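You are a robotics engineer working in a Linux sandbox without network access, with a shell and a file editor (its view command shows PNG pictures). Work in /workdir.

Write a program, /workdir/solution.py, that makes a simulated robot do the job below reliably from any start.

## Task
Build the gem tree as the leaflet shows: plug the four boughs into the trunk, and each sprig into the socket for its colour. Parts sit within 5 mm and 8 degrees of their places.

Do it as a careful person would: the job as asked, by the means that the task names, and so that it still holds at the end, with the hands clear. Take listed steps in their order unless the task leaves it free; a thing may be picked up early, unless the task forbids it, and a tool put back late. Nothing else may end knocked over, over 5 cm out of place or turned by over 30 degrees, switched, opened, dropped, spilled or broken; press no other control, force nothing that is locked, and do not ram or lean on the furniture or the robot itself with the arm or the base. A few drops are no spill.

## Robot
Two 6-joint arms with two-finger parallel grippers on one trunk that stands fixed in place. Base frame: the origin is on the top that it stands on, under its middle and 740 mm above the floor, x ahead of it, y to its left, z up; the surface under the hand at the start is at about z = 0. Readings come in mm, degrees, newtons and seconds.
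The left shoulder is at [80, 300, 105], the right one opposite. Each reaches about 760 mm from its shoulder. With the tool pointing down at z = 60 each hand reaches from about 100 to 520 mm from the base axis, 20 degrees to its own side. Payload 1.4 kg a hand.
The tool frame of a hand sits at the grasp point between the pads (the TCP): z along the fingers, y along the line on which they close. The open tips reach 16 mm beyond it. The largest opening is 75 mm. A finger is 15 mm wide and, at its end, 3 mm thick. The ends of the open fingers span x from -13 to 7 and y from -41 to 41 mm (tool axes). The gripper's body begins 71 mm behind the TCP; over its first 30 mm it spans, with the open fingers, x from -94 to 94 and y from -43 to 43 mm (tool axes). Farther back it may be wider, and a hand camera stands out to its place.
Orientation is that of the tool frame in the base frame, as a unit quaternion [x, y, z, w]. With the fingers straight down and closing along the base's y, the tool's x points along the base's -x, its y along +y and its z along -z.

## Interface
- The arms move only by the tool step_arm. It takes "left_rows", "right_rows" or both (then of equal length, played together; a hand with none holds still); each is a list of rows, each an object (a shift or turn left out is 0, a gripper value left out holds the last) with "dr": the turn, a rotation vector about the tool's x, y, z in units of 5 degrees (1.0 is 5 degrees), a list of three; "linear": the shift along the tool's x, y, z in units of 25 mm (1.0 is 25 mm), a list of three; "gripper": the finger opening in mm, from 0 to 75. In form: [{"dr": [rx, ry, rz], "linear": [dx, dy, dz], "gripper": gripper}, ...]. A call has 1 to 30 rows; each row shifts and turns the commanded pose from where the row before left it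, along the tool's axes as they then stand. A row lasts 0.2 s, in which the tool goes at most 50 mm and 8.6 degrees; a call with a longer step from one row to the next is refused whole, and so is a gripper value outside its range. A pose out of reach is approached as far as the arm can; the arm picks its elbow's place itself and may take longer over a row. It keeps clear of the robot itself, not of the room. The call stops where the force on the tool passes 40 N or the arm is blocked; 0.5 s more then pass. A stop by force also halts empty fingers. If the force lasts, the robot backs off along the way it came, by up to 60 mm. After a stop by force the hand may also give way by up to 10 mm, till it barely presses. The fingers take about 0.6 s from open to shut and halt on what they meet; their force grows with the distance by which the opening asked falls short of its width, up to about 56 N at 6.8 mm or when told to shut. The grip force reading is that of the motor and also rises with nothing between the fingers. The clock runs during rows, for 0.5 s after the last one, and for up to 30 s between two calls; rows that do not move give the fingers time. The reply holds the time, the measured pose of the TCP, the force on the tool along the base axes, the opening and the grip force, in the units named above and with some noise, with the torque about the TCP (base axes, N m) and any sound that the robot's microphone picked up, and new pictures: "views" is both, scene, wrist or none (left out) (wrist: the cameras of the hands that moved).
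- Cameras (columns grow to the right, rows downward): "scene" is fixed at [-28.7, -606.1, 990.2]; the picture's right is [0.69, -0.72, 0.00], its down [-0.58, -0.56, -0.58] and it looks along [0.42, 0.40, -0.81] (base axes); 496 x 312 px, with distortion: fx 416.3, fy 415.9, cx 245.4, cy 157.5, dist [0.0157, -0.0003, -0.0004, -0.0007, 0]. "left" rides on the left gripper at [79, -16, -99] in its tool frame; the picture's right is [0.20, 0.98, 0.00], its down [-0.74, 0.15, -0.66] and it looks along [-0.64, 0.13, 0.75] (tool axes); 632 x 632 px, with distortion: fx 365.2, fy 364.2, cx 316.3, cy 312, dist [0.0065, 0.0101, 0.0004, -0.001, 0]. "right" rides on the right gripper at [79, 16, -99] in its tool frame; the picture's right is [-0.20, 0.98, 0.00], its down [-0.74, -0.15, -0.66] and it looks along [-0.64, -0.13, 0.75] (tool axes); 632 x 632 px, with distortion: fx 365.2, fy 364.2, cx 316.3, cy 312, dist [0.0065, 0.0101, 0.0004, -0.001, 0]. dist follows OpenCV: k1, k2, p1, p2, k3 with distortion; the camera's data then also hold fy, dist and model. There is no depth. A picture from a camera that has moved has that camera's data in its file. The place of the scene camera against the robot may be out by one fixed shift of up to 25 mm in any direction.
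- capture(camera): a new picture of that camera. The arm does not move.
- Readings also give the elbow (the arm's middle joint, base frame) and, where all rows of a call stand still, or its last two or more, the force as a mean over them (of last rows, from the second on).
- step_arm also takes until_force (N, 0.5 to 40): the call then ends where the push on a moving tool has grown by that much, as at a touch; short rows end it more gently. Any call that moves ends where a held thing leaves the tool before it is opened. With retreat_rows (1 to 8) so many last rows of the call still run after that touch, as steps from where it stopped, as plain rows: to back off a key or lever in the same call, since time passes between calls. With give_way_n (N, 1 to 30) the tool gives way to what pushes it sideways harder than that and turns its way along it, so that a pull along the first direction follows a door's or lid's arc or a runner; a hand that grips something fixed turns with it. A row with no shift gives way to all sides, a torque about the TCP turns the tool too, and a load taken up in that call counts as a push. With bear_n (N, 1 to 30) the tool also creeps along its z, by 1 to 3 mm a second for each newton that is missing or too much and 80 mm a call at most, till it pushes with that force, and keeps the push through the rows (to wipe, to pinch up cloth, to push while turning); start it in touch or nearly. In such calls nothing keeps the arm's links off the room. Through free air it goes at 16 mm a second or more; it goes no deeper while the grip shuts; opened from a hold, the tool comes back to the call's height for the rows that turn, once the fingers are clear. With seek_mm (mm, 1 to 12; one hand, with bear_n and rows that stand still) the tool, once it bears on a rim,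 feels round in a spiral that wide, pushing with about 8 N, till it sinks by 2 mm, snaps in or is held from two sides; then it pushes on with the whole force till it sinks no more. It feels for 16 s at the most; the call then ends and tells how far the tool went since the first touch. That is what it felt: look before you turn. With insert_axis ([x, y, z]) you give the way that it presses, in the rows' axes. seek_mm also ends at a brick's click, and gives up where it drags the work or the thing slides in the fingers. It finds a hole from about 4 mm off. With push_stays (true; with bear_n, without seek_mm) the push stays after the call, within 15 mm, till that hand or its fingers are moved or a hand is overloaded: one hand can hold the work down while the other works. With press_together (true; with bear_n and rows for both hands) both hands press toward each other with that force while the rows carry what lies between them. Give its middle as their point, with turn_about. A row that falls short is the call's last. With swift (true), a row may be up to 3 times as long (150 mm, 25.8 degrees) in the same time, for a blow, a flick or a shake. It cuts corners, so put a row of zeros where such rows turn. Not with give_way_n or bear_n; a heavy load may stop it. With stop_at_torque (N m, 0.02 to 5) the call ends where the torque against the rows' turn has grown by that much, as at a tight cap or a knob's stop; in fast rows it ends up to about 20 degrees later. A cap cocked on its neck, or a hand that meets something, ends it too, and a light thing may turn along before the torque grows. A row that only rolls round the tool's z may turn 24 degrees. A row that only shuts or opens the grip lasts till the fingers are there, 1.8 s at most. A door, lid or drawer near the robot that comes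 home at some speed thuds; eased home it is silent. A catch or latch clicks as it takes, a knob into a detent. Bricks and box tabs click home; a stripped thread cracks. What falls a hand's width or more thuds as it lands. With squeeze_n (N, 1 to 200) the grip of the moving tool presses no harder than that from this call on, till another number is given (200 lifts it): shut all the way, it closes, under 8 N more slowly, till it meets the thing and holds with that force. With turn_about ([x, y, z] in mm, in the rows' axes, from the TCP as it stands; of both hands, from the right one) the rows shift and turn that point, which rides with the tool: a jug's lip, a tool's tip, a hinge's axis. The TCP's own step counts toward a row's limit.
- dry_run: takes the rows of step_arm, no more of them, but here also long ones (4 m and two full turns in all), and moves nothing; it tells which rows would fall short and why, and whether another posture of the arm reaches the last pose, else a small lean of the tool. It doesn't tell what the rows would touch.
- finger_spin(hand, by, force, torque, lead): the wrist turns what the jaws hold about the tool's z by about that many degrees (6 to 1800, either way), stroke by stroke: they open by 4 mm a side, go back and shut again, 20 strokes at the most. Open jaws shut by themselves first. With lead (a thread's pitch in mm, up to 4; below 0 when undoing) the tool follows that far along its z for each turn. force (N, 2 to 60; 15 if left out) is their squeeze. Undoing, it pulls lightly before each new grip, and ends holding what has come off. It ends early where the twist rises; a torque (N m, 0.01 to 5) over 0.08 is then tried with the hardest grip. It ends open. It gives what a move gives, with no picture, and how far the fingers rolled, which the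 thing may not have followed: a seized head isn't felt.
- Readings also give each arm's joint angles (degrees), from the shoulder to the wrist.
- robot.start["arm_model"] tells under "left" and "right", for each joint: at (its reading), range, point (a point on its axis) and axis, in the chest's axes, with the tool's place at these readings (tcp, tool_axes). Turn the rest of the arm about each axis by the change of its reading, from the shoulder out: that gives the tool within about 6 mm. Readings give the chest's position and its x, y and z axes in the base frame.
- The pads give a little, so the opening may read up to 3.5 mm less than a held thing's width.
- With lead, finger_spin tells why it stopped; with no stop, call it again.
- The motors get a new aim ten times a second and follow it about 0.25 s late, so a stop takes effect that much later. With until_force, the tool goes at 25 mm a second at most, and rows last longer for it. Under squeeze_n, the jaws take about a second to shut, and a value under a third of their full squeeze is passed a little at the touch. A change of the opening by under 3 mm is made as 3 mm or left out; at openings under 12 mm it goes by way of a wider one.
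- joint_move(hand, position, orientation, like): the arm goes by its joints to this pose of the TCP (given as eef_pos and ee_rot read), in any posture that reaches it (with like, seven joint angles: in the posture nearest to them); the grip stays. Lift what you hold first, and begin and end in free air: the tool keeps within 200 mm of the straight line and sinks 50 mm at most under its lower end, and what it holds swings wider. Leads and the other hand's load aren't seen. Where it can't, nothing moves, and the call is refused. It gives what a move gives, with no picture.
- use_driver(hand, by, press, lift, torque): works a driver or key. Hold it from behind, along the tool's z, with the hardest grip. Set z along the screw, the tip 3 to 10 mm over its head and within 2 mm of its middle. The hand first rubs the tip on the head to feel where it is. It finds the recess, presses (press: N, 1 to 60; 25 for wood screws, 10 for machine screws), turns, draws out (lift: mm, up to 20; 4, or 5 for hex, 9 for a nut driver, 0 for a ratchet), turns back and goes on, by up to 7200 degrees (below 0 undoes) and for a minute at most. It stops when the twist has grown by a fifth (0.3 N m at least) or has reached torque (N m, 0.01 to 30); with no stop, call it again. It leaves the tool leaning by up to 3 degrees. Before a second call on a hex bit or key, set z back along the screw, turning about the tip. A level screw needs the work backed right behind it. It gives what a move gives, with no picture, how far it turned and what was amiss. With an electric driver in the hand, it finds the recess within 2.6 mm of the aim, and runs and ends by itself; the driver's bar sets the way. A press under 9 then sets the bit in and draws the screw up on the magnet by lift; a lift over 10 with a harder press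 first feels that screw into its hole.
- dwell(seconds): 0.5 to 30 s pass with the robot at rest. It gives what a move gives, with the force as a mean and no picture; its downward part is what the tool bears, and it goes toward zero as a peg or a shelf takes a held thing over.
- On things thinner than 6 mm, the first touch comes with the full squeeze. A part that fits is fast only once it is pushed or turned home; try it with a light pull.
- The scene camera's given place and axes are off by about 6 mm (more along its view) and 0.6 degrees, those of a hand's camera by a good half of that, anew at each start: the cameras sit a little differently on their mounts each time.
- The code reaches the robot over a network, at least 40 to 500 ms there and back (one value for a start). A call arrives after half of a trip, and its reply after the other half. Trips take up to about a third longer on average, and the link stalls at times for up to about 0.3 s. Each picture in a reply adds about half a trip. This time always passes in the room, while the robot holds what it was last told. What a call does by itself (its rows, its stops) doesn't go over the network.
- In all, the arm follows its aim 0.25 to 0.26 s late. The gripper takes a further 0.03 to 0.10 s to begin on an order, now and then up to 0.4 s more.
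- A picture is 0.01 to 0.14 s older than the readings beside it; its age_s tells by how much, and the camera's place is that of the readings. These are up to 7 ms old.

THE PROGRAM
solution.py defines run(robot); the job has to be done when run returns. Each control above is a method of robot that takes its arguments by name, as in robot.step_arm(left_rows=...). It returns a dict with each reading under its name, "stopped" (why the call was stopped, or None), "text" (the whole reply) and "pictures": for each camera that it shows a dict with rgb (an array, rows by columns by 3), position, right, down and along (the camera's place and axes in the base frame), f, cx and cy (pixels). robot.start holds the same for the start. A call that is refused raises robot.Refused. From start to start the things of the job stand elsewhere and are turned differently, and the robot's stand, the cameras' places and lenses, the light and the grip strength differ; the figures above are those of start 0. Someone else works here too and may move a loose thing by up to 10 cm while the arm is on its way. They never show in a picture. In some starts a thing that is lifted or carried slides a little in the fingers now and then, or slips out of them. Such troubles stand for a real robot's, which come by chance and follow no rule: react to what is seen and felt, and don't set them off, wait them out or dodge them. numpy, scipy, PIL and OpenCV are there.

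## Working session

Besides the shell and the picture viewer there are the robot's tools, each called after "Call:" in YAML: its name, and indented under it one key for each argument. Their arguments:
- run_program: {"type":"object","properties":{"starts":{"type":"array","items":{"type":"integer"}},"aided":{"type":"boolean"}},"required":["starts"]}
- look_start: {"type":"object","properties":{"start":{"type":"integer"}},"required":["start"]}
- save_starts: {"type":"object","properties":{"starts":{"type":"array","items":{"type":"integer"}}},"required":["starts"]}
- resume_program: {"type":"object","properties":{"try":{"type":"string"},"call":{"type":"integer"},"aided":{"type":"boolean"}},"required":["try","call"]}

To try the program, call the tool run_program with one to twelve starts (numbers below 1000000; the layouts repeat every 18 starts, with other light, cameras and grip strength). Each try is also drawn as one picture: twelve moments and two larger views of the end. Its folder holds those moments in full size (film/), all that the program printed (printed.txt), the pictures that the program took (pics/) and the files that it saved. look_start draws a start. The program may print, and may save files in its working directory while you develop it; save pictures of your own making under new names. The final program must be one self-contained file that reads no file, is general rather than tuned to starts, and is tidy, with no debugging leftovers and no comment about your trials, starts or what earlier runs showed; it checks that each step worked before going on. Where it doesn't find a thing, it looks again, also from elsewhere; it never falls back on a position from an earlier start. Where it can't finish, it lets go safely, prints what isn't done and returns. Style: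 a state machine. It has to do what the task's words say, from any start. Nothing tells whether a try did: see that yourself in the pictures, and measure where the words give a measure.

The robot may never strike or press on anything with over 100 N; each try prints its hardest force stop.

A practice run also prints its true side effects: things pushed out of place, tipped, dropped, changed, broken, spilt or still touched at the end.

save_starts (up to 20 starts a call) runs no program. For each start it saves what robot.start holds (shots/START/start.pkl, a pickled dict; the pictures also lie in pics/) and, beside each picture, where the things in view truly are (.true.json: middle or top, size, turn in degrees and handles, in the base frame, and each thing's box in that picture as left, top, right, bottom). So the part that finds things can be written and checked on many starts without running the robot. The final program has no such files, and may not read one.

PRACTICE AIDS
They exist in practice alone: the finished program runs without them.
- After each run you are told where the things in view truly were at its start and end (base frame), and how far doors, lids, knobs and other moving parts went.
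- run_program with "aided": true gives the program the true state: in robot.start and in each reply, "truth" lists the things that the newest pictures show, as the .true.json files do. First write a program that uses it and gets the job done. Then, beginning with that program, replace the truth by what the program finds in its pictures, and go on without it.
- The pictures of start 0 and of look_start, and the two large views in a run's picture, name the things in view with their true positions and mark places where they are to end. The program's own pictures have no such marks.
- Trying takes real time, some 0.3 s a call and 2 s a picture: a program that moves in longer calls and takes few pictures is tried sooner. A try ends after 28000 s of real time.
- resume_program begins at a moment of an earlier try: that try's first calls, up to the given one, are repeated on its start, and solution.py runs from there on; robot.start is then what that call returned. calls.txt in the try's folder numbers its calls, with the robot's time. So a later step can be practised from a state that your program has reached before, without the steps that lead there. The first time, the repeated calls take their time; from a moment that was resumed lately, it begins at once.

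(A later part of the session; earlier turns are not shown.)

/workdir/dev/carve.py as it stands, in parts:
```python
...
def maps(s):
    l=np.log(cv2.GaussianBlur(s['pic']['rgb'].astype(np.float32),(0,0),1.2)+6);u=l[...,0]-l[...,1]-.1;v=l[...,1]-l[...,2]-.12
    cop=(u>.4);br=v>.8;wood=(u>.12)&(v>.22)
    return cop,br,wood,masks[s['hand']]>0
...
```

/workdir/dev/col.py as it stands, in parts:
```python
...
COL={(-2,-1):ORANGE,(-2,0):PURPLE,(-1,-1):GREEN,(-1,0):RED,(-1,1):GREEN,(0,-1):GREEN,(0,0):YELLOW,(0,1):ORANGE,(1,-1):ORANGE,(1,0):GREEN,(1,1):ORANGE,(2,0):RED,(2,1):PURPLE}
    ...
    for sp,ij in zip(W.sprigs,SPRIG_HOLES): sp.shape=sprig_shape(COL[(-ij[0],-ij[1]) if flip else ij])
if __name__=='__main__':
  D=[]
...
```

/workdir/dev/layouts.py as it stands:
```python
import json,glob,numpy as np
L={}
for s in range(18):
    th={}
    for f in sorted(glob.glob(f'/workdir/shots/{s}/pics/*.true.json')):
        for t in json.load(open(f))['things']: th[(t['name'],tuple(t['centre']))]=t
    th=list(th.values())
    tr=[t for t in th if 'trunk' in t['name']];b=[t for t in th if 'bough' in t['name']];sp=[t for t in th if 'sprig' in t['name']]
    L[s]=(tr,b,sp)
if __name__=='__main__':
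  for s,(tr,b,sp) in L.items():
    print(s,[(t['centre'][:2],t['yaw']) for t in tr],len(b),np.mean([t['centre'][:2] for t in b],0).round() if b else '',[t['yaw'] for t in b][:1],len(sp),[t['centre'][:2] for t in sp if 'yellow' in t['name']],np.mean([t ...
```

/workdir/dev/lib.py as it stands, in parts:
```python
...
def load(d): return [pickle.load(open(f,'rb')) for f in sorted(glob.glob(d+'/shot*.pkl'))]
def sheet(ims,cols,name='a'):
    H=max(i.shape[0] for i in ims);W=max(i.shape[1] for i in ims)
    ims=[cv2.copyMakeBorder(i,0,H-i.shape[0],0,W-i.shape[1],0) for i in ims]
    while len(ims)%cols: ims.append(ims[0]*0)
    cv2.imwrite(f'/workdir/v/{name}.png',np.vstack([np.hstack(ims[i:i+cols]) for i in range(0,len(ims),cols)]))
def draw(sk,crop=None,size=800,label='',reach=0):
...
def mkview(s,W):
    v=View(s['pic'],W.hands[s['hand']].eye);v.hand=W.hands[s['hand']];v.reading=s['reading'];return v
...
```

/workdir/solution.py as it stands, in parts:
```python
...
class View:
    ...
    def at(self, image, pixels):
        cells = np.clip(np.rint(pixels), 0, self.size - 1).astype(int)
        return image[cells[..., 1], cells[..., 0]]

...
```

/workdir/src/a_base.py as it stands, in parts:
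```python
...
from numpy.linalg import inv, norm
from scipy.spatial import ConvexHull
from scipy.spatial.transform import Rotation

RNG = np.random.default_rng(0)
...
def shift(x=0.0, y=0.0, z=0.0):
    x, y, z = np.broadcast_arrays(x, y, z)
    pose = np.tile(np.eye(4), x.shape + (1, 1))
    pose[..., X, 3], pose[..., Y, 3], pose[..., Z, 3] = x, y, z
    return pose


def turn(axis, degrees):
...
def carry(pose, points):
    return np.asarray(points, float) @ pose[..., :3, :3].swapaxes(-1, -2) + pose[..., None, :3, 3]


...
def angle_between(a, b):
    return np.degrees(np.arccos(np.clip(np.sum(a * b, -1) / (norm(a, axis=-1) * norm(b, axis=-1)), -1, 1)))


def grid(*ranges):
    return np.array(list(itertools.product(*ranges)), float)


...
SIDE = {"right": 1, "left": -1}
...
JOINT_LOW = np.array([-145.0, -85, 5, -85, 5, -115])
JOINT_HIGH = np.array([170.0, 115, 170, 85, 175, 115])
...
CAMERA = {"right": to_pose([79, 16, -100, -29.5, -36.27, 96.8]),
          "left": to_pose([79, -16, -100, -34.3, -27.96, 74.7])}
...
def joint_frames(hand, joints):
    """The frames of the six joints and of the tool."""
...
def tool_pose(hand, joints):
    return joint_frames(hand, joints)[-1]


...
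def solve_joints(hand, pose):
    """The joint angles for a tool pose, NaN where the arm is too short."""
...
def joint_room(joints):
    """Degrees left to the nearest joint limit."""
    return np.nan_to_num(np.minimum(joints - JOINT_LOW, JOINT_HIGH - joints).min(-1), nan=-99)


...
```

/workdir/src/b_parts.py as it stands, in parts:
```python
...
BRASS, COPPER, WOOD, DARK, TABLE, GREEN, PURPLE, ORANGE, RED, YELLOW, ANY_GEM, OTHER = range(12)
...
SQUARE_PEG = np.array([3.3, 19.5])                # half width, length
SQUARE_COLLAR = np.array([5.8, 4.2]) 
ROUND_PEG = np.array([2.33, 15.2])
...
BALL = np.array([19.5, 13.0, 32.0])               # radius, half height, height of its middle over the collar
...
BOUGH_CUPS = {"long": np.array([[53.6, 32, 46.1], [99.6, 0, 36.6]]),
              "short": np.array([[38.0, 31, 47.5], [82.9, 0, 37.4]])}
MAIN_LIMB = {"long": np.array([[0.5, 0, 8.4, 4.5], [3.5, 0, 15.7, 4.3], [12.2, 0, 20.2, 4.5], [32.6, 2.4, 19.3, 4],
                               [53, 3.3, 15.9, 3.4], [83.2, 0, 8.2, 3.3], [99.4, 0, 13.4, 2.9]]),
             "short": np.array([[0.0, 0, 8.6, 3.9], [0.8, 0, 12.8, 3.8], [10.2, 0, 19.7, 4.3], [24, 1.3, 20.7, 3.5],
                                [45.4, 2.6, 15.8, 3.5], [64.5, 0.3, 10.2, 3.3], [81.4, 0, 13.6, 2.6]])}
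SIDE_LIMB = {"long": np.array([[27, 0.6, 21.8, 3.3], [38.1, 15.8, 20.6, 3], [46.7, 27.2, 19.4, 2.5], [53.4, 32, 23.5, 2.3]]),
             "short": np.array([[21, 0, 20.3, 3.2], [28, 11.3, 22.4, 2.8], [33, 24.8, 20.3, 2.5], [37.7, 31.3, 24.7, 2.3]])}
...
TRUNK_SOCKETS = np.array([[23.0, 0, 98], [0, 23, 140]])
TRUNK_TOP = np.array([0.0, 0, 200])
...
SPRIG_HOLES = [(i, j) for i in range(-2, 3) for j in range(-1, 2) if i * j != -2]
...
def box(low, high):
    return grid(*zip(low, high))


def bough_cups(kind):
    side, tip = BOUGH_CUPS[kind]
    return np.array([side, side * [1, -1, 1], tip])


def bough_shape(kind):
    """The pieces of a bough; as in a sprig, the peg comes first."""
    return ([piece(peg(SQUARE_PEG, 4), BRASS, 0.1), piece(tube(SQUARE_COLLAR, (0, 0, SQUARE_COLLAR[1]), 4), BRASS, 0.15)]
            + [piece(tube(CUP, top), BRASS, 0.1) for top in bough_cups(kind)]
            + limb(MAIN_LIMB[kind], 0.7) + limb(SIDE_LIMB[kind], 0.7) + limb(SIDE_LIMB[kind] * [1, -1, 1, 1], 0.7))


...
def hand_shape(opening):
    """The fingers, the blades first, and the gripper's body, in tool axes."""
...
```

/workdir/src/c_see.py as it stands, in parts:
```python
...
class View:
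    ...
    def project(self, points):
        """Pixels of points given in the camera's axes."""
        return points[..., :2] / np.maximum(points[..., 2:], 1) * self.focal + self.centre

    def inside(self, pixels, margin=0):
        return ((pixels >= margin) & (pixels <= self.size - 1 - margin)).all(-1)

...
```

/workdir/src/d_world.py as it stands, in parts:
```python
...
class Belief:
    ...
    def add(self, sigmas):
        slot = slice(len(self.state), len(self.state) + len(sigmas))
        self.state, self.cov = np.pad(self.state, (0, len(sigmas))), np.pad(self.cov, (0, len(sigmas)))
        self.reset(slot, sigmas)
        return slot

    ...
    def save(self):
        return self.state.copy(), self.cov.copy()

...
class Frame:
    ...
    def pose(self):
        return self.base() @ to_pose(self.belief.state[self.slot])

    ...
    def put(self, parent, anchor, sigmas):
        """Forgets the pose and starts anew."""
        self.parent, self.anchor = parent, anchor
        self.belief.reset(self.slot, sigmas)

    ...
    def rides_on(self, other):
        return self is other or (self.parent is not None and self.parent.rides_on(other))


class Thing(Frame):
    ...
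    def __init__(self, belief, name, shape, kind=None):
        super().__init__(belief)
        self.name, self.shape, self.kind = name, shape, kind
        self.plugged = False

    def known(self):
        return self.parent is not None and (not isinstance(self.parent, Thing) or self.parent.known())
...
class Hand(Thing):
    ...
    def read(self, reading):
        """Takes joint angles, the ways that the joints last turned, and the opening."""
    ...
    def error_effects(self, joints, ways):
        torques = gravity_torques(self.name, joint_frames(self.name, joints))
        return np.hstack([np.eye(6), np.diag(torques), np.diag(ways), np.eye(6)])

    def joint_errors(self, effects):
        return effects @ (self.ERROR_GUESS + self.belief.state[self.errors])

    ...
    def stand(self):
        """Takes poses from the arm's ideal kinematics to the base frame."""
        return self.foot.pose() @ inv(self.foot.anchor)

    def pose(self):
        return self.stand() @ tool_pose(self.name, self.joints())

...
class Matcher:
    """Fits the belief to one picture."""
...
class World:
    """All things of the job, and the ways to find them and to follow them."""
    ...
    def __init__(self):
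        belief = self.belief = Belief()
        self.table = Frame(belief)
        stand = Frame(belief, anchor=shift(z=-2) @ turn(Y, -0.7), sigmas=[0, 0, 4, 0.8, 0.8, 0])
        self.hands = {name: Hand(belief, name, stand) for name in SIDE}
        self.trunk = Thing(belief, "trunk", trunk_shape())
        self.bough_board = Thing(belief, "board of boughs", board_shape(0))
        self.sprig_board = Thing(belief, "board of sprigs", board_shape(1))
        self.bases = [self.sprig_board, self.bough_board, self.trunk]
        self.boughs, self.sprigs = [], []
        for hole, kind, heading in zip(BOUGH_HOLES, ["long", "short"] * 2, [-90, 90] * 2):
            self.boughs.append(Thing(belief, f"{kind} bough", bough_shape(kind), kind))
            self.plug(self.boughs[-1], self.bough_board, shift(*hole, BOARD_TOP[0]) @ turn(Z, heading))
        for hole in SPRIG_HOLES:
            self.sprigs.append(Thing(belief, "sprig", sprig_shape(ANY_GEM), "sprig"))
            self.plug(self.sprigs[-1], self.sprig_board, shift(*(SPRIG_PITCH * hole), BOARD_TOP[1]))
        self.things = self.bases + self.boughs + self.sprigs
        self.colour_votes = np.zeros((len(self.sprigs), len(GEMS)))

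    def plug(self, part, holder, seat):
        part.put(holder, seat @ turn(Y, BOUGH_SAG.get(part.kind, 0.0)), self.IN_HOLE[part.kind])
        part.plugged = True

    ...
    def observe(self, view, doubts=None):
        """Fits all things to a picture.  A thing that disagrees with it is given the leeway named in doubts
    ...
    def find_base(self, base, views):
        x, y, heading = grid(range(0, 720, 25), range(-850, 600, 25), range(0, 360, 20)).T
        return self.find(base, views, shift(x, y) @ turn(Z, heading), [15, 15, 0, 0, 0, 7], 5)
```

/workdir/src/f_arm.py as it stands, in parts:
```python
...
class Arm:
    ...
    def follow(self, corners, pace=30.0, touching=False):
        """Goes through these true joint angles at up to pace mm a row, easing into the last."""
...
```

View /workdir/v/a.png

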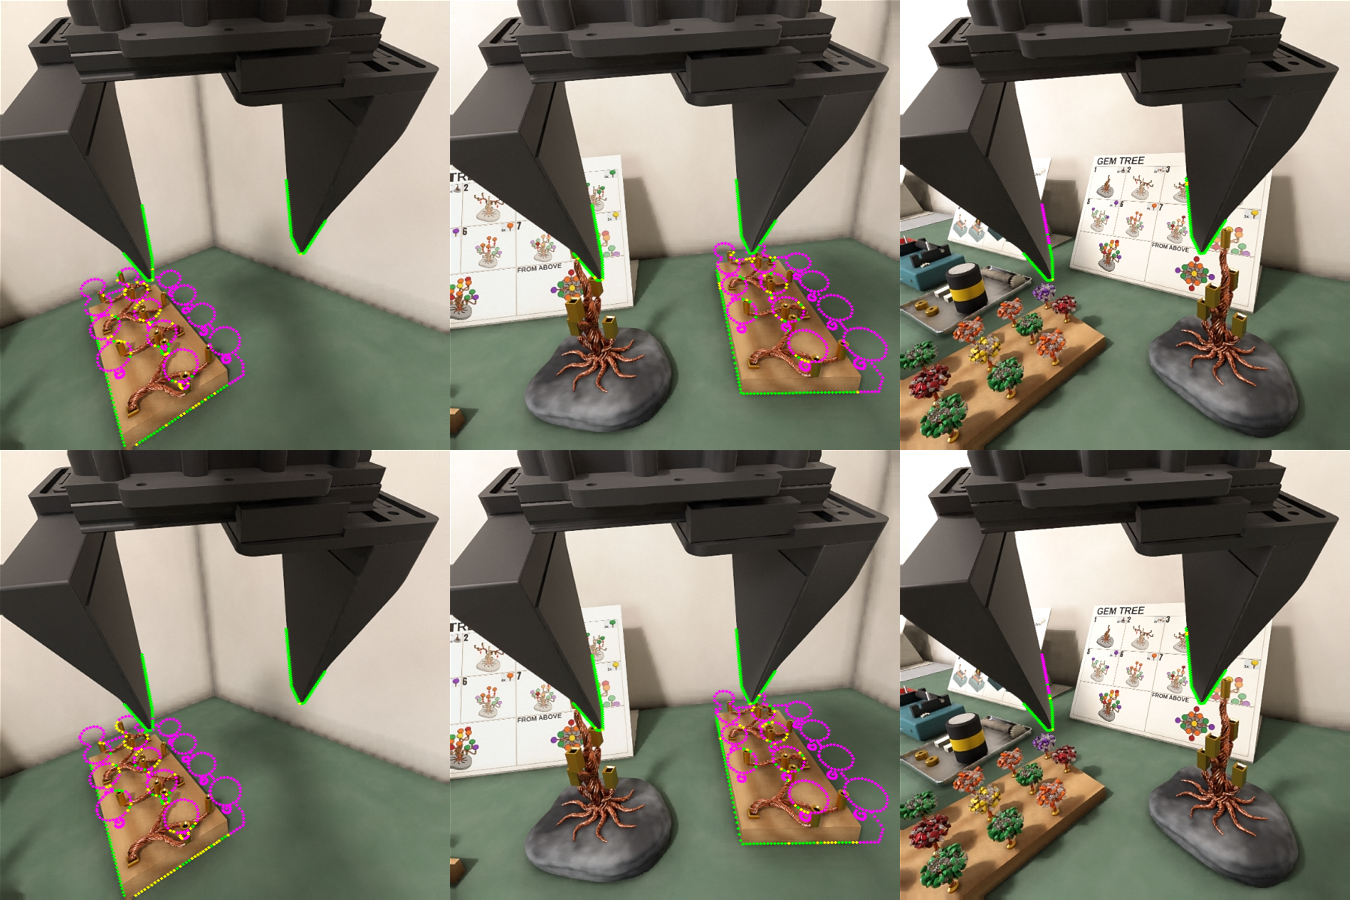

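```bash
cd /workdir; python3 - <<'E'
s=open('src/a_base.py').read()
s=s.replace("from scipy.spatial import ConvexHull\n","from scipy import ndimage\nfrom scipy.sparse.csgraph import dijkstra\nfrom scipy.spatial import ConvexHull\nfrom scipy.spatial.distance import cdist\n")
open('src/a_base.py','w').write(s)
s=open('src/b_parts.py').read()
s=s.replace('''def bough_cups(kind):''','''def beads(shape):
    """Spheres, as rows of x, y, z and radius, that fill what stands on the ground pieces of a shape."""
    rows = []
    for part in shape:
        middle = part.points.mean(0)
        offsets = part.points - middle
        axis = np.linalg.svd(offsets, full_matrices=False)[2][0]
        radius = norm(np.cross(offsets, axis), axis=1).max()
        half = np.ptp(offsets @ axis) / 2 - 0.6 * radius
        if part.ground:
            continue
        if half < 0.5 * radius:
            rows.append([*middle, 1.08 * norm(offsets, axis=1).max()])
        else:
            rows += [[*(middle + t * axis), radius] for t in np.linspace(-half, half, 2 + int(half / 4))]
    return np.reshape(rows, (-1, 4))


def carry_beads(pose, rows):
    centres = carry(pose, rows[:, :3])
    return np.concatenate([centres, np.broadcast_to(rows[:, 3:], centres.shape[:-1] + (1,))], -1)


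def bough_cups(kind):''')
s=s.replace("SQUARE_COLLAR = np.array([5.8, 4.2]) ","SQUARE_COLLAR = np.array([5.8, 4.2])")
open('src/b_parts.py','w').write(s)
s=open('src/d_world.py').read()
s=s.replace('''        self.plugged = False

    def known''','''        self.beads, self.plugged = beads(shape), False

    def known''')
s=s.replace('''        x, y, heading = grid(range(0, 720, 25), range(-850, 600, 25), range(0, 360, 20)).T
        return''','''        spots = grid(range(0, 720, 25), range(-850, 600, 25), range(0, 360, 20))
        for other in self.bases:
            if other.known() and other is not base:
                spots = spots[norm(spots[:, :2] - other.pose()[:2, 3], axis=1) > 120]
        x, y, heading = spots.T
        return''')
s=s.replace("self.bases = [self.sprig_board, self.bough_board, self.trunk]","self.bases = [self.trunk, self.bough_board, self.sprig_board]")
open('src/d_world.py','w').write(s)
E
cat > src/e_plan.py <<'E'


# ---------------------------------------------------------------- room to move

class Field:
    """A grid that tells how far a point is from what is solid."""

    def __init__(self, low, high, step):
        self.low, self.step = np.array(low), step
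        self.cells = np.moveaxis(np.mgrid[tuple(slice(a, b, step) for a, b in zip(low, high))], 0, -1).astype(float)

    def fill(self, solid):
        self.distances = ndimage.distance_transform_edt(~solid, self.step)
        return self

    def __call__(self, points):
        cells = np.moveaxis((points - self.low) / self.step, -1, 0)
        return ndimage.map_coordinates(self.distances, cells, order=1, mode="nearest")


def finger_field():
    """One finger of the shut hand, with its share of the gripper's body."""
    field = Field((-146, -40, -160), (58, 80, 66), 2)
    solid = np.zeros(field.cells.shape[:3], bool)
    for points in [part.points for part in hand_shape(0)[:8:2]] + [box((-88, -50, -110), (3, 26, -67))]:
        faces = ConvexHull(points).equations
        solid |= (field.cells @ faces[:, :3].T + faces[:, 3]).max(-1) < 0.6
    return field.fill(solid)


FINGER_FIELD = finger_field()
BODY_BEADS = np.array([[x, y, -88, 25] for x in (-68, -18) for y in (-24, 24)] + [[-44, 0, -128, 36], [84, 17, -106, 24]]
                      + np.linspace([0, 3, -136, 10], [60, 14, -120, 10], 4).tolist())
LINK_BEADS = {1: np.linspace([0, 0, 0, 45], [0, 0, 264, 38], 7), 2: np.linspace([-55, 0, 20, 36], [-60, 0, 245, 34], 6),
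              3: np.array([[-45, 0, 37, 30], [-58, 0, 74, 34], [0, 0, 74, 35]])}
FOOT_BEADS = np.array([[0, 0, 10, 58], [0, 0, 55, 50]])
MAST_BEADS = np.array([[-20, 0, 20, 85]] + [[-20, 0, z, 45] for z in range(80, 640, 40)])


def finger_gaps(points, opening):
    """How far points, given in tool axes, are from the fingers."""
    return FINGER_FIELD(np.stack([points[..., X], abs(points[..., Y]) - opening / 2, points[..., Z]], -1))


def ground_gaps(thing, points):
    """How far points are from a board or the stone, taken as a box."""
    beyond = abs(carry(inv(thing.pose()), points)) - thing.shape[0].points.max(0)
    return norm(np.maximum(beyond, 0), axis=-1) + np.minimum(beyond.max(-1), 0)


def arm_beads(hand, joints):
    """The tool's poses, and spheres for the hand and wrist, for the forearm, and for the upper arm and its foot."""
    frames = hand.stand() @ np.array(joint_frames(hand.name, joints))
    body = carry_beads(frames[-1], BODY_BEADS * [1, SIDE[hand.name], 1, 1])
    upper, fore, wrist = (carry_beads(frames[k], rows) for k, rows in LINK_BEADS.items())
    foot = carry_beads(shift(z=-105) @ frames[0], FOOT_BEADS)
    return frames[-1], np.concatenate([body, wrist], -2), fore, np.concatenate([upper, foot], -2)


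def map_clutter(world, views):
    """Where the pictures show neither bare table nor the job's things, something else stands.  It is taken
    to be as tall as the pictures allow, up to a height that grows with the distance from its rim."""
    field = Field((-150, -1000, 0), (900, 800, 380), 12)
    cells, ground = field.cells, field.cells[:, :, 0]
    clear, covered = np.zeros(cells.shape[:3], bool), np.zeros(ground.shape[:2], bool)
    for view in views:
        matcher = Matcher(view, world.things)
        known = cv2.dilate(matcher.draw().ids, np.ones((17, 17))) > 0
        bare = cv2.blur(view.maps[TABLE], (5, 5)) > 0.4
        points = carry(inv(matcher.camera), cells)
        pixels = view.project(points)
        seen = view.inside(pixels) & (points[..., Z] > 50)
        clear |= seen & view.at(bare, pixels)
        covered |= seen[:, :, 0] & ~view.at(bare | known, pixels[:, :, 0]) & (points[:, :, 0, Z] < 700)
    free = clear[:, :, 0].copy()
    for base in world.bases:
        if base.known():
            free |= ground_gaps(base, ground) < 25
    for place, radius in [(MAST_BEADS[0, :3], 130)] + [(hand.foot.pose()[:3, 3], 110) for hand in world.hands.values()]:
        free |= norm(ground - place, axis=-1) < radius
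    covered = ndimage.binary_opening(covered & ~free, np.ones((3, 3)))
    to_free, to_covered = (ndimage.distance_transform_edt(~mask, field.step) for mask in (free, covered))
    heights = np.where(to_covered < np.minimum(to_free, 80), np.minimum(60 + 1.8 * to_free, 300), -1)
    return field.fill((cells[..., Z] <= heights[..., None]) & ~np.logical_or.accumulate(clear, 2))


class Room:
    """What one arm has to keep clear of, as things stand.  A part that it is to handle is left out."""

    def __init__(self, world, hand, part=None):
        self.world, self.hand = world, hand
        things = [thing for thing in world.things if thing.known() and thing is not part and not thing.rides_on(hand)]
        self.grounds = [thing for thing in things if thing in world.bases]
        other = next(other for other in world.hands.values() if other is not hand)
        tool, *links = arm_beads(other, other.joints())
        fingers = carry_beads(tool, np.array([[0, 0, -5, 45], [-30, 0, -45, 60]]))
        self.beads = np.vstack([carry_beads(thing.pose(), thing.beads) for thing in things] + links + [fingers, MAST_BEADS])

    def clearance(self, joints, opening, load=np.zeros((0, 4))):
        """For each row of joint angles, the least gap round the arm, its fingers and its load (beads in tool axes)."""
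        tools, body, fore, upper = arm_beads(self.hand, joints)
        corners = np.vstack([part.points[4 * (k > 1):] for k, part in enumerate(hand_shape(opening)[:8])])
        small = carry_beads(tools, np.vstack([load, np.pad(corners, ((0, 0), (0, 1)))]))
        head = np.concatenate([body, small], 1)
        own = norm(head[:, :, None, :3] - upper[:, None, :, :3], axis=-1) - head[:, :, None, 3] - upper[:, None, :, 3]
        spheres = np.concatenate([fore, head], 1)
        centres = spheres[..., :3]
        gaps = np.min([centres[..., Z], self.world.clutter(centres)] + [ground_gaps(g, centres) for g in self.grounds], 0)
        solid = spheres[0, :, 3] > 0
        to_beads = (cdist(centres[:, solid].reshape(-1, 3), self.beads[:, :3]) - self.beads[:, 3]).min(1)
        gaps[:, solid] = np.minimum(gaps[:, solid], to_beads.reshape(len(joints), -1))
        near = self.beads[cdist(self.beads[:, :3], tools[:, :3, 3]).min(1) - self.beads[:, 3] < 170]
        to_fingers = finger_gaps(carry(inv(tools), near[:, :3]), opening) - near[:, 3]
        return np.min([(gaps - spheres[..., 3]).min(1), own.min((1, 2)), to_fingers.min(1, initial=99)], 0)

    def sight(self, tools, opening, points, extra=np.zeros((0, 4))):
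        """For each tool pose, the share of these points that its camera would see."""
        cameras = tools @ CAMERA[self.hand.name]
        eyes, blockers = cameras[:, None, :3, 3], np.vstack([self.beads, extra])
        rays = points - eyes
        lengths = norm(rays, axis=-1, keepdims=True)
        rays /= lengths
        offsets = blockers[:, :3] - eyes
        along = np.clip(rays @ offsets.swapaxes(1, 2), 0, lengths - 10)
        apart = np.sum(offsets ** 2, -1)[:, None] - 2 * along * (rays @ offsets.swapaxes(1, 2)) + along ** 2
        hidden = (apart < (0.85 * blockers[:, 3]) ** 2).any(-1)
        for share in np.linspace(0.3, 1, 24):
            hidden |= finger_gaps(carry(inv(tools), eyes + share * lengths * rays), opening) < 1.2
        return np.mean(~hidden & (angle_between(rays, cameras[:, None, :3, Z]) < 38), 1)

    def joints_for(self, poses):
        return solve_joints(self.hand.name, inv(self.hand.stand()) @ poses)

    def raised(self, joints, lifts):
        """Joint angles that hold the tool higher, tilting it where the wrist can't follow."""
        higher = self.joints_for(shift(z=lifts) @ self.hand.stand() @ tool_pose(self.hand.name, joints))
        return np.clip(np.where(np.isnan(higher).any(-1, keepdims=True), joints, higher), JOINT_LOW + 2, JOINT_HIGH - 2)

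    def costs(self, poses, lifts, opening):
        """For each pose, the cost of going straight up from it by these lifts; infinite if that can't be done."""
        joints = self.joints_for(shift(z=np.array(lifts))[:, None] @ poses)
        room, costs = joint_room(joints).min(0), np.full(len(poses), np.inf)
        good = np.flatnonzero(room > 1)
        if len(good):
            gaps = np.array([self.clearance(rows[good], opening) for rows in joints])
            crowding = np.exp(-gaps.min(0) / 5) * 6 + np.exp(-gaps[-1] / 12) * 2
            strain = 2 * np.exp(-room[good] / 5) + 0.5 * np.sum(((joints[0, good, 4:] - [90, 0]) / [45, 100]) ** 2, 1)
            costs[good] = np.where(gaps.min(0) > 1.5, crowding + strain, np.inf)
        return costs

    def route(self, goal, opening, load):
        """Joint angles to go through on the way to a goal, or None.  The gap kept grows with the distance from both ends."""
        ends = np.array([self.hand.joints(), goal])
        end_gaps, end_places = self.clearance(ends, opening, load), tool_pose(self.hand.name, ends)[:, :3, 3]

        def passable(joints, margin):
            away = cdist(tool_pose(self.hand.name, joints)[:, :3, 3], end_places)
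            return self.clearance(joints, opening, load) >= np.minimum((end_gaps - 2 + 0.15 * away).min(1), margin)

        for margin, scatter in ((25, 10), (15, 20), (8, 30)):
            ladders = np.array([self.raised(end, np.array([20, 45, 80, 120, 170, 230])) for end in ends])
            shares, rungs = RNG.uniform(0, 1, (70, 1)), RNG.integers(6, size=(2, 70))
            between = shares * ladders[0, rungs[0]] + (1 - shares) * ladders[1, rungs[1]] + RNG.normal(0, scatter, (70, 6))
            nodes = np.vstack([*ladders, np.clip(between, JOINT_LOW + 2, JOINT_HIGH - 2)])
            nodes = np.vstack([ends, nodes[passable(nodes, margin)]])
            scaled = nodes * [6, 6, 5, 3, 3, 2]
            lengths, checked = cdist(scaled, scaled) + 20, set()
            for _ in range(150):
                distances, following = dijkstra(lengths, indices=1, return_predecessors=True)
                if np.isinf(distances[0]):
                    break
                path = [0]
                while path[-1] != 1:
                    path.append(following[path[-1]])
                for a, b in set(zip(path, path[1:])) - checked:
                    if not passable(np.linspace(nodes[a], nodes[b], 2 + int(lengths[a, b] / 10)), margin).all():
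                        lengths[a, b] = lengths[b, a] = np.inf
                        break
                    checked.add((a, b))
                else:
                    return nodes[path[1:]]
        return None


# ---------------------------------------------------------------- grips

def sprig_grips():
    """Tool poses in a sprig's frame, on its ball, with the cost of each."""
    pitches = np.arange(12, 85, 8)
    return shift(z=BALL[2]) @ turn(Y, 180 - pitches), ((pitches - 25) / 20) ** 2


def bough_grips(kind):
    """Tool poses in a bough's frame, across a limb or on a cup, with the cost of each."""
    main, side = MAIN_LIMB[kind][:, :3], SIDE_LIMB[kind][:, :3]
    stretches = [(main[2], main[3], 0.05), (main[3], main[4], 0.8), (main[4], main[5], 0.2), (main[4], main[5], 0.6)]
    stretches += [(side[1] * flip, side[2] * flip, 0.1) for flip in ([1, 1, 1], [1, -1, 1])]
    grips = []
    for a, b, share in stretches:
        heading, slope = np.degrees([np.arctan2(*(b - a)[1::-1]), -np.arcsin((b - a)[Z] / norm(b - a))])
        lean, flip, pitch = grid(range(-60, 61, 15), (0, 180), range(-30, 61, 10)).T
        site = shift(*(a + share * (b - a))) @ turn(Z, heading) @ turn(Y, slope)
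        grips.append(site @ turn(X, lean) @ turn(Z, flip) @ turn(Y, 180 - pitch) @ shift(x=1, z=-6))
    for top in bough_cups(kind):
        heading, pitch = grid(range(0, 360, 15), range(0, 81, 10)).T
        grips.append(shift(*(top - [0, 0, 9])) @ turn(Z, heading) @ turn(Y, 180 - pitch) @ shift(x=1, z=-2))
    grips = np.concatenate(grips)
    own = beads(bough_shape(kind))
    points = carry(inv(grips), own[:, :3])
    apart = norm(points - [-1, 0, 4], axis=-1) > 15
    gaps = np.min([np.where(apart, finger_gaps(points, opening) - own[:, 3], 99) for opening in (9, 18, 28)], (0, 2))
    costs = norm(grips[:, :2, 3], axis=1) / 50 + 2 * np.exp(-gaps / 2)
    return grips[gaps > 1], costs[gaps > 1]


def handling(grips, spins, peg_length, opening, widths, squeeze, hover):
    return SimpleNamespace(grips=grips[0], costs=grips[1], spins=turn(Z, np.array(spins)), peg_length=peg_length,
                           opening=opening, widths=widths, squeeze=squeeze, hover=hover)


HANDLING = {"sprig": handling(sprig_grips(), range(0, 360, 12), 16, 54, (33, 47), 20, 48),
            **{kind: handling(bough_grips(kind), [0], 20, 28, (2.5, 14), 45, 55) for kind in BOUGH_CUPS}}
STAND_OFF = 22


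def place_costs(room, part, seat, grips):
    """The tool poses, for each grip and spin, that put a part in a seat, and their costs."""
    way = HANDLING[part.kind]
    poses = (seat @ way.spins @ grips[:, None]).reshape(-1, 4, 4)
    costs = room.costs(poses, np.linspace(0, way.peg_length + STAND_OFF, 4), way.opening)
    good, above = np.isfinite(costs), shift(z=way.peg_length + 3)
    if good.any():
        points = carry(seat, [(0, 0, z) for z in (-12, -5, 1, 4, 10, 17)])
        seen = room.sight(above @ poses[good], np.mean(way.widths), points, carry_beads(above @ seat, part.beads))
        steep = angle_between((above @ poses[good] @ CAMERA[room.hand.name])[:, :3, 3] - seat[:3, 3], seat[:3, Z])
        costs[good] += np.where(seen > 0.45, 8 * (1 - seen), np.inf) + ((steep - 42) / 25) ** 2
    return poses.reshape(len(grips), -1, 4, 4), costs.reshape(len(grips), -1)


def pick_costs(room, part, grips):
    """The tool poses, for each grip and spin, that take a part where it is, and their costs."""
    way = HANDLING[part.kind]
    poses = part.pose() @ way.spins @ grips[:, None]
    return poses, room.costs(poses.reshape(-1, 4, 4), np.linspace(0, way.hover, 4), way.opening).reshape(len(grips), -1)


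def best_pick(world, hand, parts, seat):
    """The cheapest part and grip for this hand to fill a seat with."""
    way = HANDLING[parts[0].kind]
    costs = way.costs + place_costs(Room(world, hand, parts[0]), parts[0], seat, way.grips)[1].min(1)
    usable, best = np.flatnonzero(np.isfinite(costs)), SimpleNamespace(cost=np.inf)
    for part in parts if len(usable) else []:
        poses, totals = pick_costs(Room(world, hand, part), part, way.grips[usable])
        totals += costs[usable, None]
        choice = np.unravel_index(totals.argmin(), totals.shape)
        if totals[choice] < best.cost:
            best = SimpleNamespace(cost=totals[choice], hand=hand, part=part, grip=inv(part.pose()) @ poses[choice])
    return best
E
cd dev; cat > t.py <<'E'
t0=__import__('time').time()
from lib import *
print(time.time()-t0,[len(h.grips) for h in HANDLING.values()]);ims=[]
for k in (0,1,5,6):
    W=World();S=load(f'../runs/007_start{k}');V=[mkview(s,W) for s in S]
    print([W.find_base(b,V) for b in W.bases]);[W.observe(v) for v in V]
    t=time.time();F=W.clutter=map_clutter(W,V);print(time.time()-t,[len(x.beads) for x in W.things[:8]])
    H=(F.distances==0).sum(2)*12;im=cv2.applyColorMap((H*.8).astype(np.uint8),cv2.COLORMAP_JET);im[H==0]=255
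    im=cv2.resize(im,None,fx=5,fy=5,interpolation=0)
    for th in W.things:
        for p in th.shape:
            q=(carry(th.pose(),p.points)[:,1::-1]-F.low[1::-1]+6)/12*5;cv2.polylines(im,[cv2.convexHull(q.astype(np.int32))],True,(0,0,0))
    for y in(-300,300): cv2.circle(im,(int((y+1006)/2.4),int(216/2.4)),20,(0,0,0))
    ims.append(im[::-1,::-1].copy());pickle.dump((W.belief.save(),[(b.anchor) for b in W.bases],F),open(f'w{k}.pkl','wb'))
sheet(ims,2)
E
python3 t.py
```

```text
1.3194329738616943 [10, 645, 567]
[True, True, True]
0.43751001358032227 [68, 0, 0, 57, 55, 57, 55, 8]
[True, True, True]
0.37931323051452637 [68, 0, 0, 57, 55, 57, 55, 8]
[True, True, True]
0.3749566078186035 [68, 0, 0, 57, 55, 57, 55, 8]
[True, True, True]
0.35952210426330566 [68, 0, 0, 57, 55, 57, 55, 8]
```

View /workdir/v/a.png

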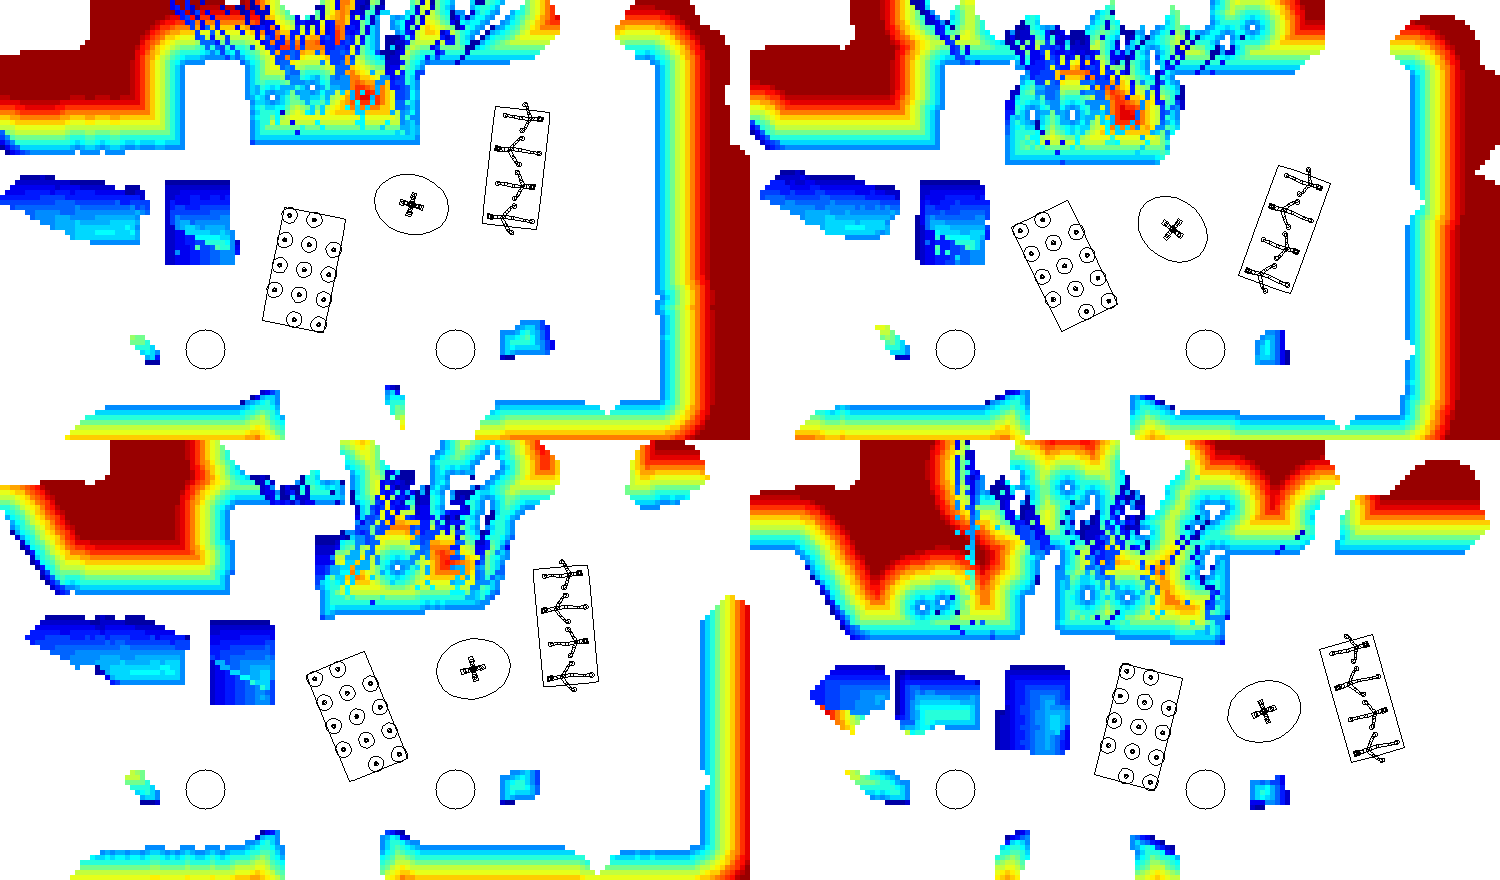

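```bash
cd /workdir; python3 - <<'E'
s=open('src/e_plan.py').read()
s=s.replace('''        bare = cv2.blur(view.maps[TABLE], (5, 5)) > 0.4
''','''        patches = ndimage.label(cv2.blur(view.maps[TABLE], (5, 5)) > 0.4)[0]
        bare = (np.bincount(patches.ravel()) > 1500)[patches] & (patches > 0)
''')
s=s.replace('''        covered |= seen[:, :, 0] & ~view.at(bare | known, pixels[:, :, 0]) & (points[:, :, 0, Z] < 700)
''','''        unexplained = seen[:, :, 0] & ~view.at(bare | known, pixels[:, :, 0]) & (points[:, :, 0, Z] < 700)
        for post, radius in posts:
            for share in np.linspace(0, 0.5, 11):
                unexplained &= norm((ground + share * (matcher.camera[:3, 3] - ground) - post)[..., :2], axis=-1) > radius
        covered |= unexplained
''')
s=s.replace('''    for place, radius in [(MAST_BEADS[0, :3], 130)] + [(hand.foot.pose()[:3, 3], 110) for hand in world.hands.values()]:
        free |= norm(ground - place, axis=-1) < radius
''','')
s=s.replace('''    for view in views:
        matcher = Matcher(view, world.things)
        known =''','''    posts = [(MAST_BEADS[0, :3], 110)] + [(hand.foot.pose()[:3, 3], 85) for hand in world.hands.values()]
    for view in views:
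        matcher = Matcher(view, world.things)
        known =''')
open('src/e_plan.py','w').write(s)
s=open('src/d_world.py').read()
s=s.replace('''        self.colour_votes =''','''        self.clutter = None
        self.colour_votes =''')
open('src/d_world.py','w').write(s)
E
cd dev; cat > simplan.py <<'E'
from lib import *
from layouts import L
from col import COL
def mk(s):
    tr,b,sp=L[s];W=World();Z6=np.zeros(6);t=tr[0]
    W.trunk.put(W.table,shift(*t['centre'][:2])@turn(Z,t['yaw']),Z6)
    l=[x for x in b if 'long' in x['name']][0];yaw=l['yaw']+90;R=turn(Z,yaw)[:2,:2]
    ls=np.array([x['centre'][:2] for x in b if 'long' in x['name']]);ss=np.array([x['centre'][:2] for x in b if 'short' in x['name']])
    c=ls.mean(0)+R@[40.9,0] if len(ls)==2 else ss.mean(0)-R@[40.9,0]
    W.bough_board.put(W.table,shift(*c)@turn(Z,yaw),Z6)
    y=[x for x in sp if 'yellow' in x['name']][0];W.sprig_board.put(W.table,shift(*y['centre'][:2])@turn(Z,y['yaw']+90),Z6)
    for p,ij in zip(W.sprigs,SPRIG_HOLES): p.colour=COL[ij]
    F=Field((-150,-1000,0),(900,800,380),12);C=F.cells;x0=max(t['centre'][0]+105,y['centre'][0]+165)
    solid=(abs(C[...,1]-t['centre'][1]-130)<210)&(C[...,0]>x0)&(C[...,2]<np.minimum(60+1.8*(C[...,0]-x0),300))
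    solid|=(abs(C[...,1]-y['centre'][1]-220)<85)&(abs(C[...,0]-370)<100)&(C[...,2]<100)
    W.clutter=F.fill(solid)
    for h in W.hands.values(): setq(h,park(h))
    return W
def park(h): return solve_joints(h.name,shift(250,-300*SIDE[h.name],310)@turn(Y,140))+[-50,0,0,0,0,0]
def setq(h,q,o=50): h.read(SimpleNamespace(joints=q-h.joint_errors(h.error_effects(q,np.zeros(6))),ways=np.zeros(6),opening=o))
def seats(W):
    out=[]
    for kind,top,a in (('long',TRUNK_SOCKETS[0],0),('short',TRUNK_SOCKETS[1],90)):
        out.append((kind,[(W.trunk,turn(Z,f)@shift(*top)@turn(Z,a)) for f in (0,180)]))
    for kind,cs in (('long',(GREEN,PURPLE)),('short',(ORANGE,RED))):
        B=[b for b in W.boughs if b.kind==kind];c=bough_cups(kind)
        out+=[(cs[0],[(b,shift(*t)) for b in B for t in c[:2]]),(cs[1],[(b,shift(*c[2])) for b in B])]
    return out+[(YELLOW,[(W.trunk,shift(*TRUNK_TOP))])]
def sim(s,verbose=False):
    W=mk(s);done=[];out=[];t0=time.time();nr=0
    for what,ss in seats(W):
        ss.sort(key=lambda x:-norm((x[0].pose()@x[1])[:2,3]-[60,-250]))
        for holder,seat in ss:
            parts=[p for p in W.boughs+W.sprigs if p not in done and what in(p.kind,getattr(p,'colour',0))];S=holder.pose()@seat
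            P=min([best_pick(W,h,parts,S) for h in W.hands.values()],key=lambda p:p.cost)
            if np.isinf(P.cost): out.append('XX');p=parts[0]
            else:
                p,h=P.part,P.hand;way=HANDLING[p.kind];room=Room(W,h);G=p.pose()@P.grip
                po,co=place_costs(Room(W,h,p),p,S,P.grip[None]);Pl=po[0,co[0].argmin()]
                q1=room.joints_for(shift(z=way.hover)@G);r1=room.route(q1,way.opening,np.zeros((0,4)));setq(h,q1)
                room=Room(W,h,p);q2=room.joints_for(shift(z=way.peg_length+STAND_OFF)@Pl);r2=room.route(q2,np.mean(way.widths),carry_beads(inv(P.grip),p.beads))
                out.append(f"{h.name[0]}{P.cost:.0f}"+('!' if r1 is None else '')+('?' if r2 is None else ''))
                if verbose: print(what,h.name,round(P.cost,1),P.grip[:3,3].round(),angle_between(G[:3,2],np.array([0,0,-1])).round(),room.joints_for(G).round(),room.joints_for(Pl).round(),room.clearance(room.joints_for(np.array([G,Pl])),way.opening).round(),len(r1) if r1 is not None else 0,len(r2) if r2 is not None else 0)
                setq(h,q2)
                for o in W.hands.values():
                    if o is h and 0: continue
                    setq(o,park(o))
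            W.plug(p,holder,seat);done.append(p)
    print(s,' '.join(out),round(time.time()-t0),flush=True)
if __name__=='__main__':
    for s in sys.argv[1:]: sim(int(s),len(sys.argv)==2)
E
export OMP_NUM_THREADS=1 OPENBLAS_NUM_THREADS=1; python3 simplan.py 0
```

```text
long right 3.2 [ 54. -34.  39.] 20.0 [-22.  36.  73.  53.  82. -13.] [  8.  -3. 105.  60.  98.  23.] [ 9. 35.] 1 1
short right 4.8 [36. 32. 39.] 47.0 [-37.  23.  97.  59.  43. -90.] [ 29.  22.  73.  68. 137.  67.] [23. 18.] 1 2
short right 2.0 [39. 33. 40.] 32.0 [-15.  46.  58.  48. 104.  18.] [ 13. -11. 104.  61.  75. -28.] [22. 39.] 1 2
5 right 1.9 [ 0. -0. 32.] 28.0 [56. 21. 97. 35. 99. 18.] [25. 23. 67. 65. 97.  9.] [ 9. 20.] 2 2
5 right 1.7 [ 0.  0. 32.] 28.0 [ 63.   5. 117.  33. 102.  24.] [ 32.  12.  81.  62. 100.  15.] [ 9. 20.] 2 2
5 right 1.4 [ 0.  0. 32.] 20.0 [ 70.  37.  72.  59.  74. -48.] [ -0.   9.  85.  66.  82. -12.] [13. 28.] 2 2
5 right 2.4 [ 0.  0. 32.] 28.0 [ 64.   7. 114.  42.  67. -52.] [  8. -10. 105.  60. 100.  28.] [  9. -12.] 3 2
6 left 8.9 [ 0.  0. 32.] 44.0 [ 59. -38. 153.  27.  65. -28.] [ 38.  36.  58.  49.  58. -33.] [7. 1.] 3 3
6 right 7.0 [ 0.  0. 32.] 36.0 [ 47.  35.  78.  37.  69. -31.] [-17.   2.  97.  73.  51. -76.] [7. 5.] 2 4
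7 right 1.3 [ 0. -0. 32.] 36.0 [ 54.   4. 122.  20. 100.  15.] [16. 17. 67. 63. 93.  7.] [17. 24.] 2 2
7 right 2.5 [ 0.  0. 32.] 36.0 [ 64.  38.  73.  52. 121.  59.] [  3.  13.  72.  66.  72. -24.] [17. 14.] 2 3
7 right 0.8 [ 0.  0. 32.] 28.0 [64. 29. 87. 37. 86. -7.] [27. -3. 89. 65. 89. -5.] [17. 29.] 2 2
7 right 2.6 [ 0.  0. 32.] 28.0 [ 74.   9. 111.  50.  63. -68.] [ 15. -10.  94.  69.  78. -27.] [17. 18.] 3 3
8 right 5.0 [ 0. -0. 32.] 36.0 [ 46.  21. 101.  23.  81. -11.] [ 12.  26.  58.  67. 105.  24.] [17.  4.] 2 3
8 right 4.2 [ 0. -0. 32.] 36.0 [ 62.  25.  92.  57.  54. -80.] [ 41. -14. 102.  69. 121.  50.] [ 17. -26.] 4 1
9 right 1.1 [ 0. -0. 32.] 36.0 [ 63.  10. 114.  19.  91.   3.] [17. -1. 86. 60. 91.  2.] [17. 22.] 2 2
0 XX r3 r5 r2 r2 r2 r1 r2 l9 r7 r1 r2 r1 r3 r5 r4 r1 20
```

```bash
cd /workdir/dev; export OMP_NUM_THREADS=1 OPENBLAS_NUM_THREADS=1; python3 simplan.py 1 2 3 4 5 6 7 8 9 > /tmp/a.txt & python3 simplan.py 10 11 12 13 14 15 16 17 > /tmp/b.txt; wait; cat /tmp/a.txt /tmp/b.txt
```

```text
1 r8 r4 r7 r2 r2 r2 r2 r2 r7 r6 r1 r2 r1 r1 r5 l5 r1 20
2 XX r4 r7 r2 l2 l2 r1 l3 l10 XX r2 r4! l1 l2 XX l3 r1 17
3 XX r4 r6 r2 l2 l2 r1 l3 l7 r4 l2 r2! l1 l2 XX l3 r1 13
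4 XX r4 r6 r2 l2 l2 l3 l3 l8 XX r2 r3! l1 l2 XX l3 r1 11
5 r2 XX r3 XX r2 r2 r2 r2 r5? r12 r1 r2 r1 r3 r4 r5 r1 10
6 r3 XX r3 r5 r1 r2 r2 r3 r3 XX r1 r1 r2 r3 r5 XX r1 8
7 r9 r4 XX r2 l1 l2 l3 l3 l7 XX r1 l4 l1 l3 XX l3 l1 12
8 XX r3 r3 r3 l1 r2! l2 r5 l3 r11! l1 l3 l2 l2 XX r3!? r1 18
9 r8 r3 r4 r2 l2 r2 r2 r3 l3 r11! r2 r4? l2 r3 XX r2? r1 16
10 r4 XX r4 r3 r2 r2 r2 r3 r2 r15 r1 r2 r2 r3! r3 XX r1 12
11 r5 r5 XX r3 r2 r2 r2 r2 r5? XX r1 r2 r1 XX r4 r5 r1 14
12 XX r4 r6 r2 l1 l2 r2 l2 l6 r5 l2 r3 l1 l2 XX l3 l2 9
13 r13 r3 r4 r2 l1 r1 r2 l7? l3 XX l2 r3 l2 l7 r5? r4 r2! 18
14 r2 XX r3 r2 r2 r2 r2 r2 r11 l3 r1 r3 r1 r2 r4 r4 r1 12
15 r8 r3 r5 r2 r2 l2 r1 r3 l5 r9 r2! r3 r1 r2 r6 l5? r1 21
16 r8 r3 r4 r2 l1 r2 l2 r3 l3 r10! l2 r2 l2 l3 r4 r4 r1 13
17 r8 r3 r4 r2 r2 r2 r2 r3? l3 XX r2 r3 l3 r7 r5 r11!? r4 18
```

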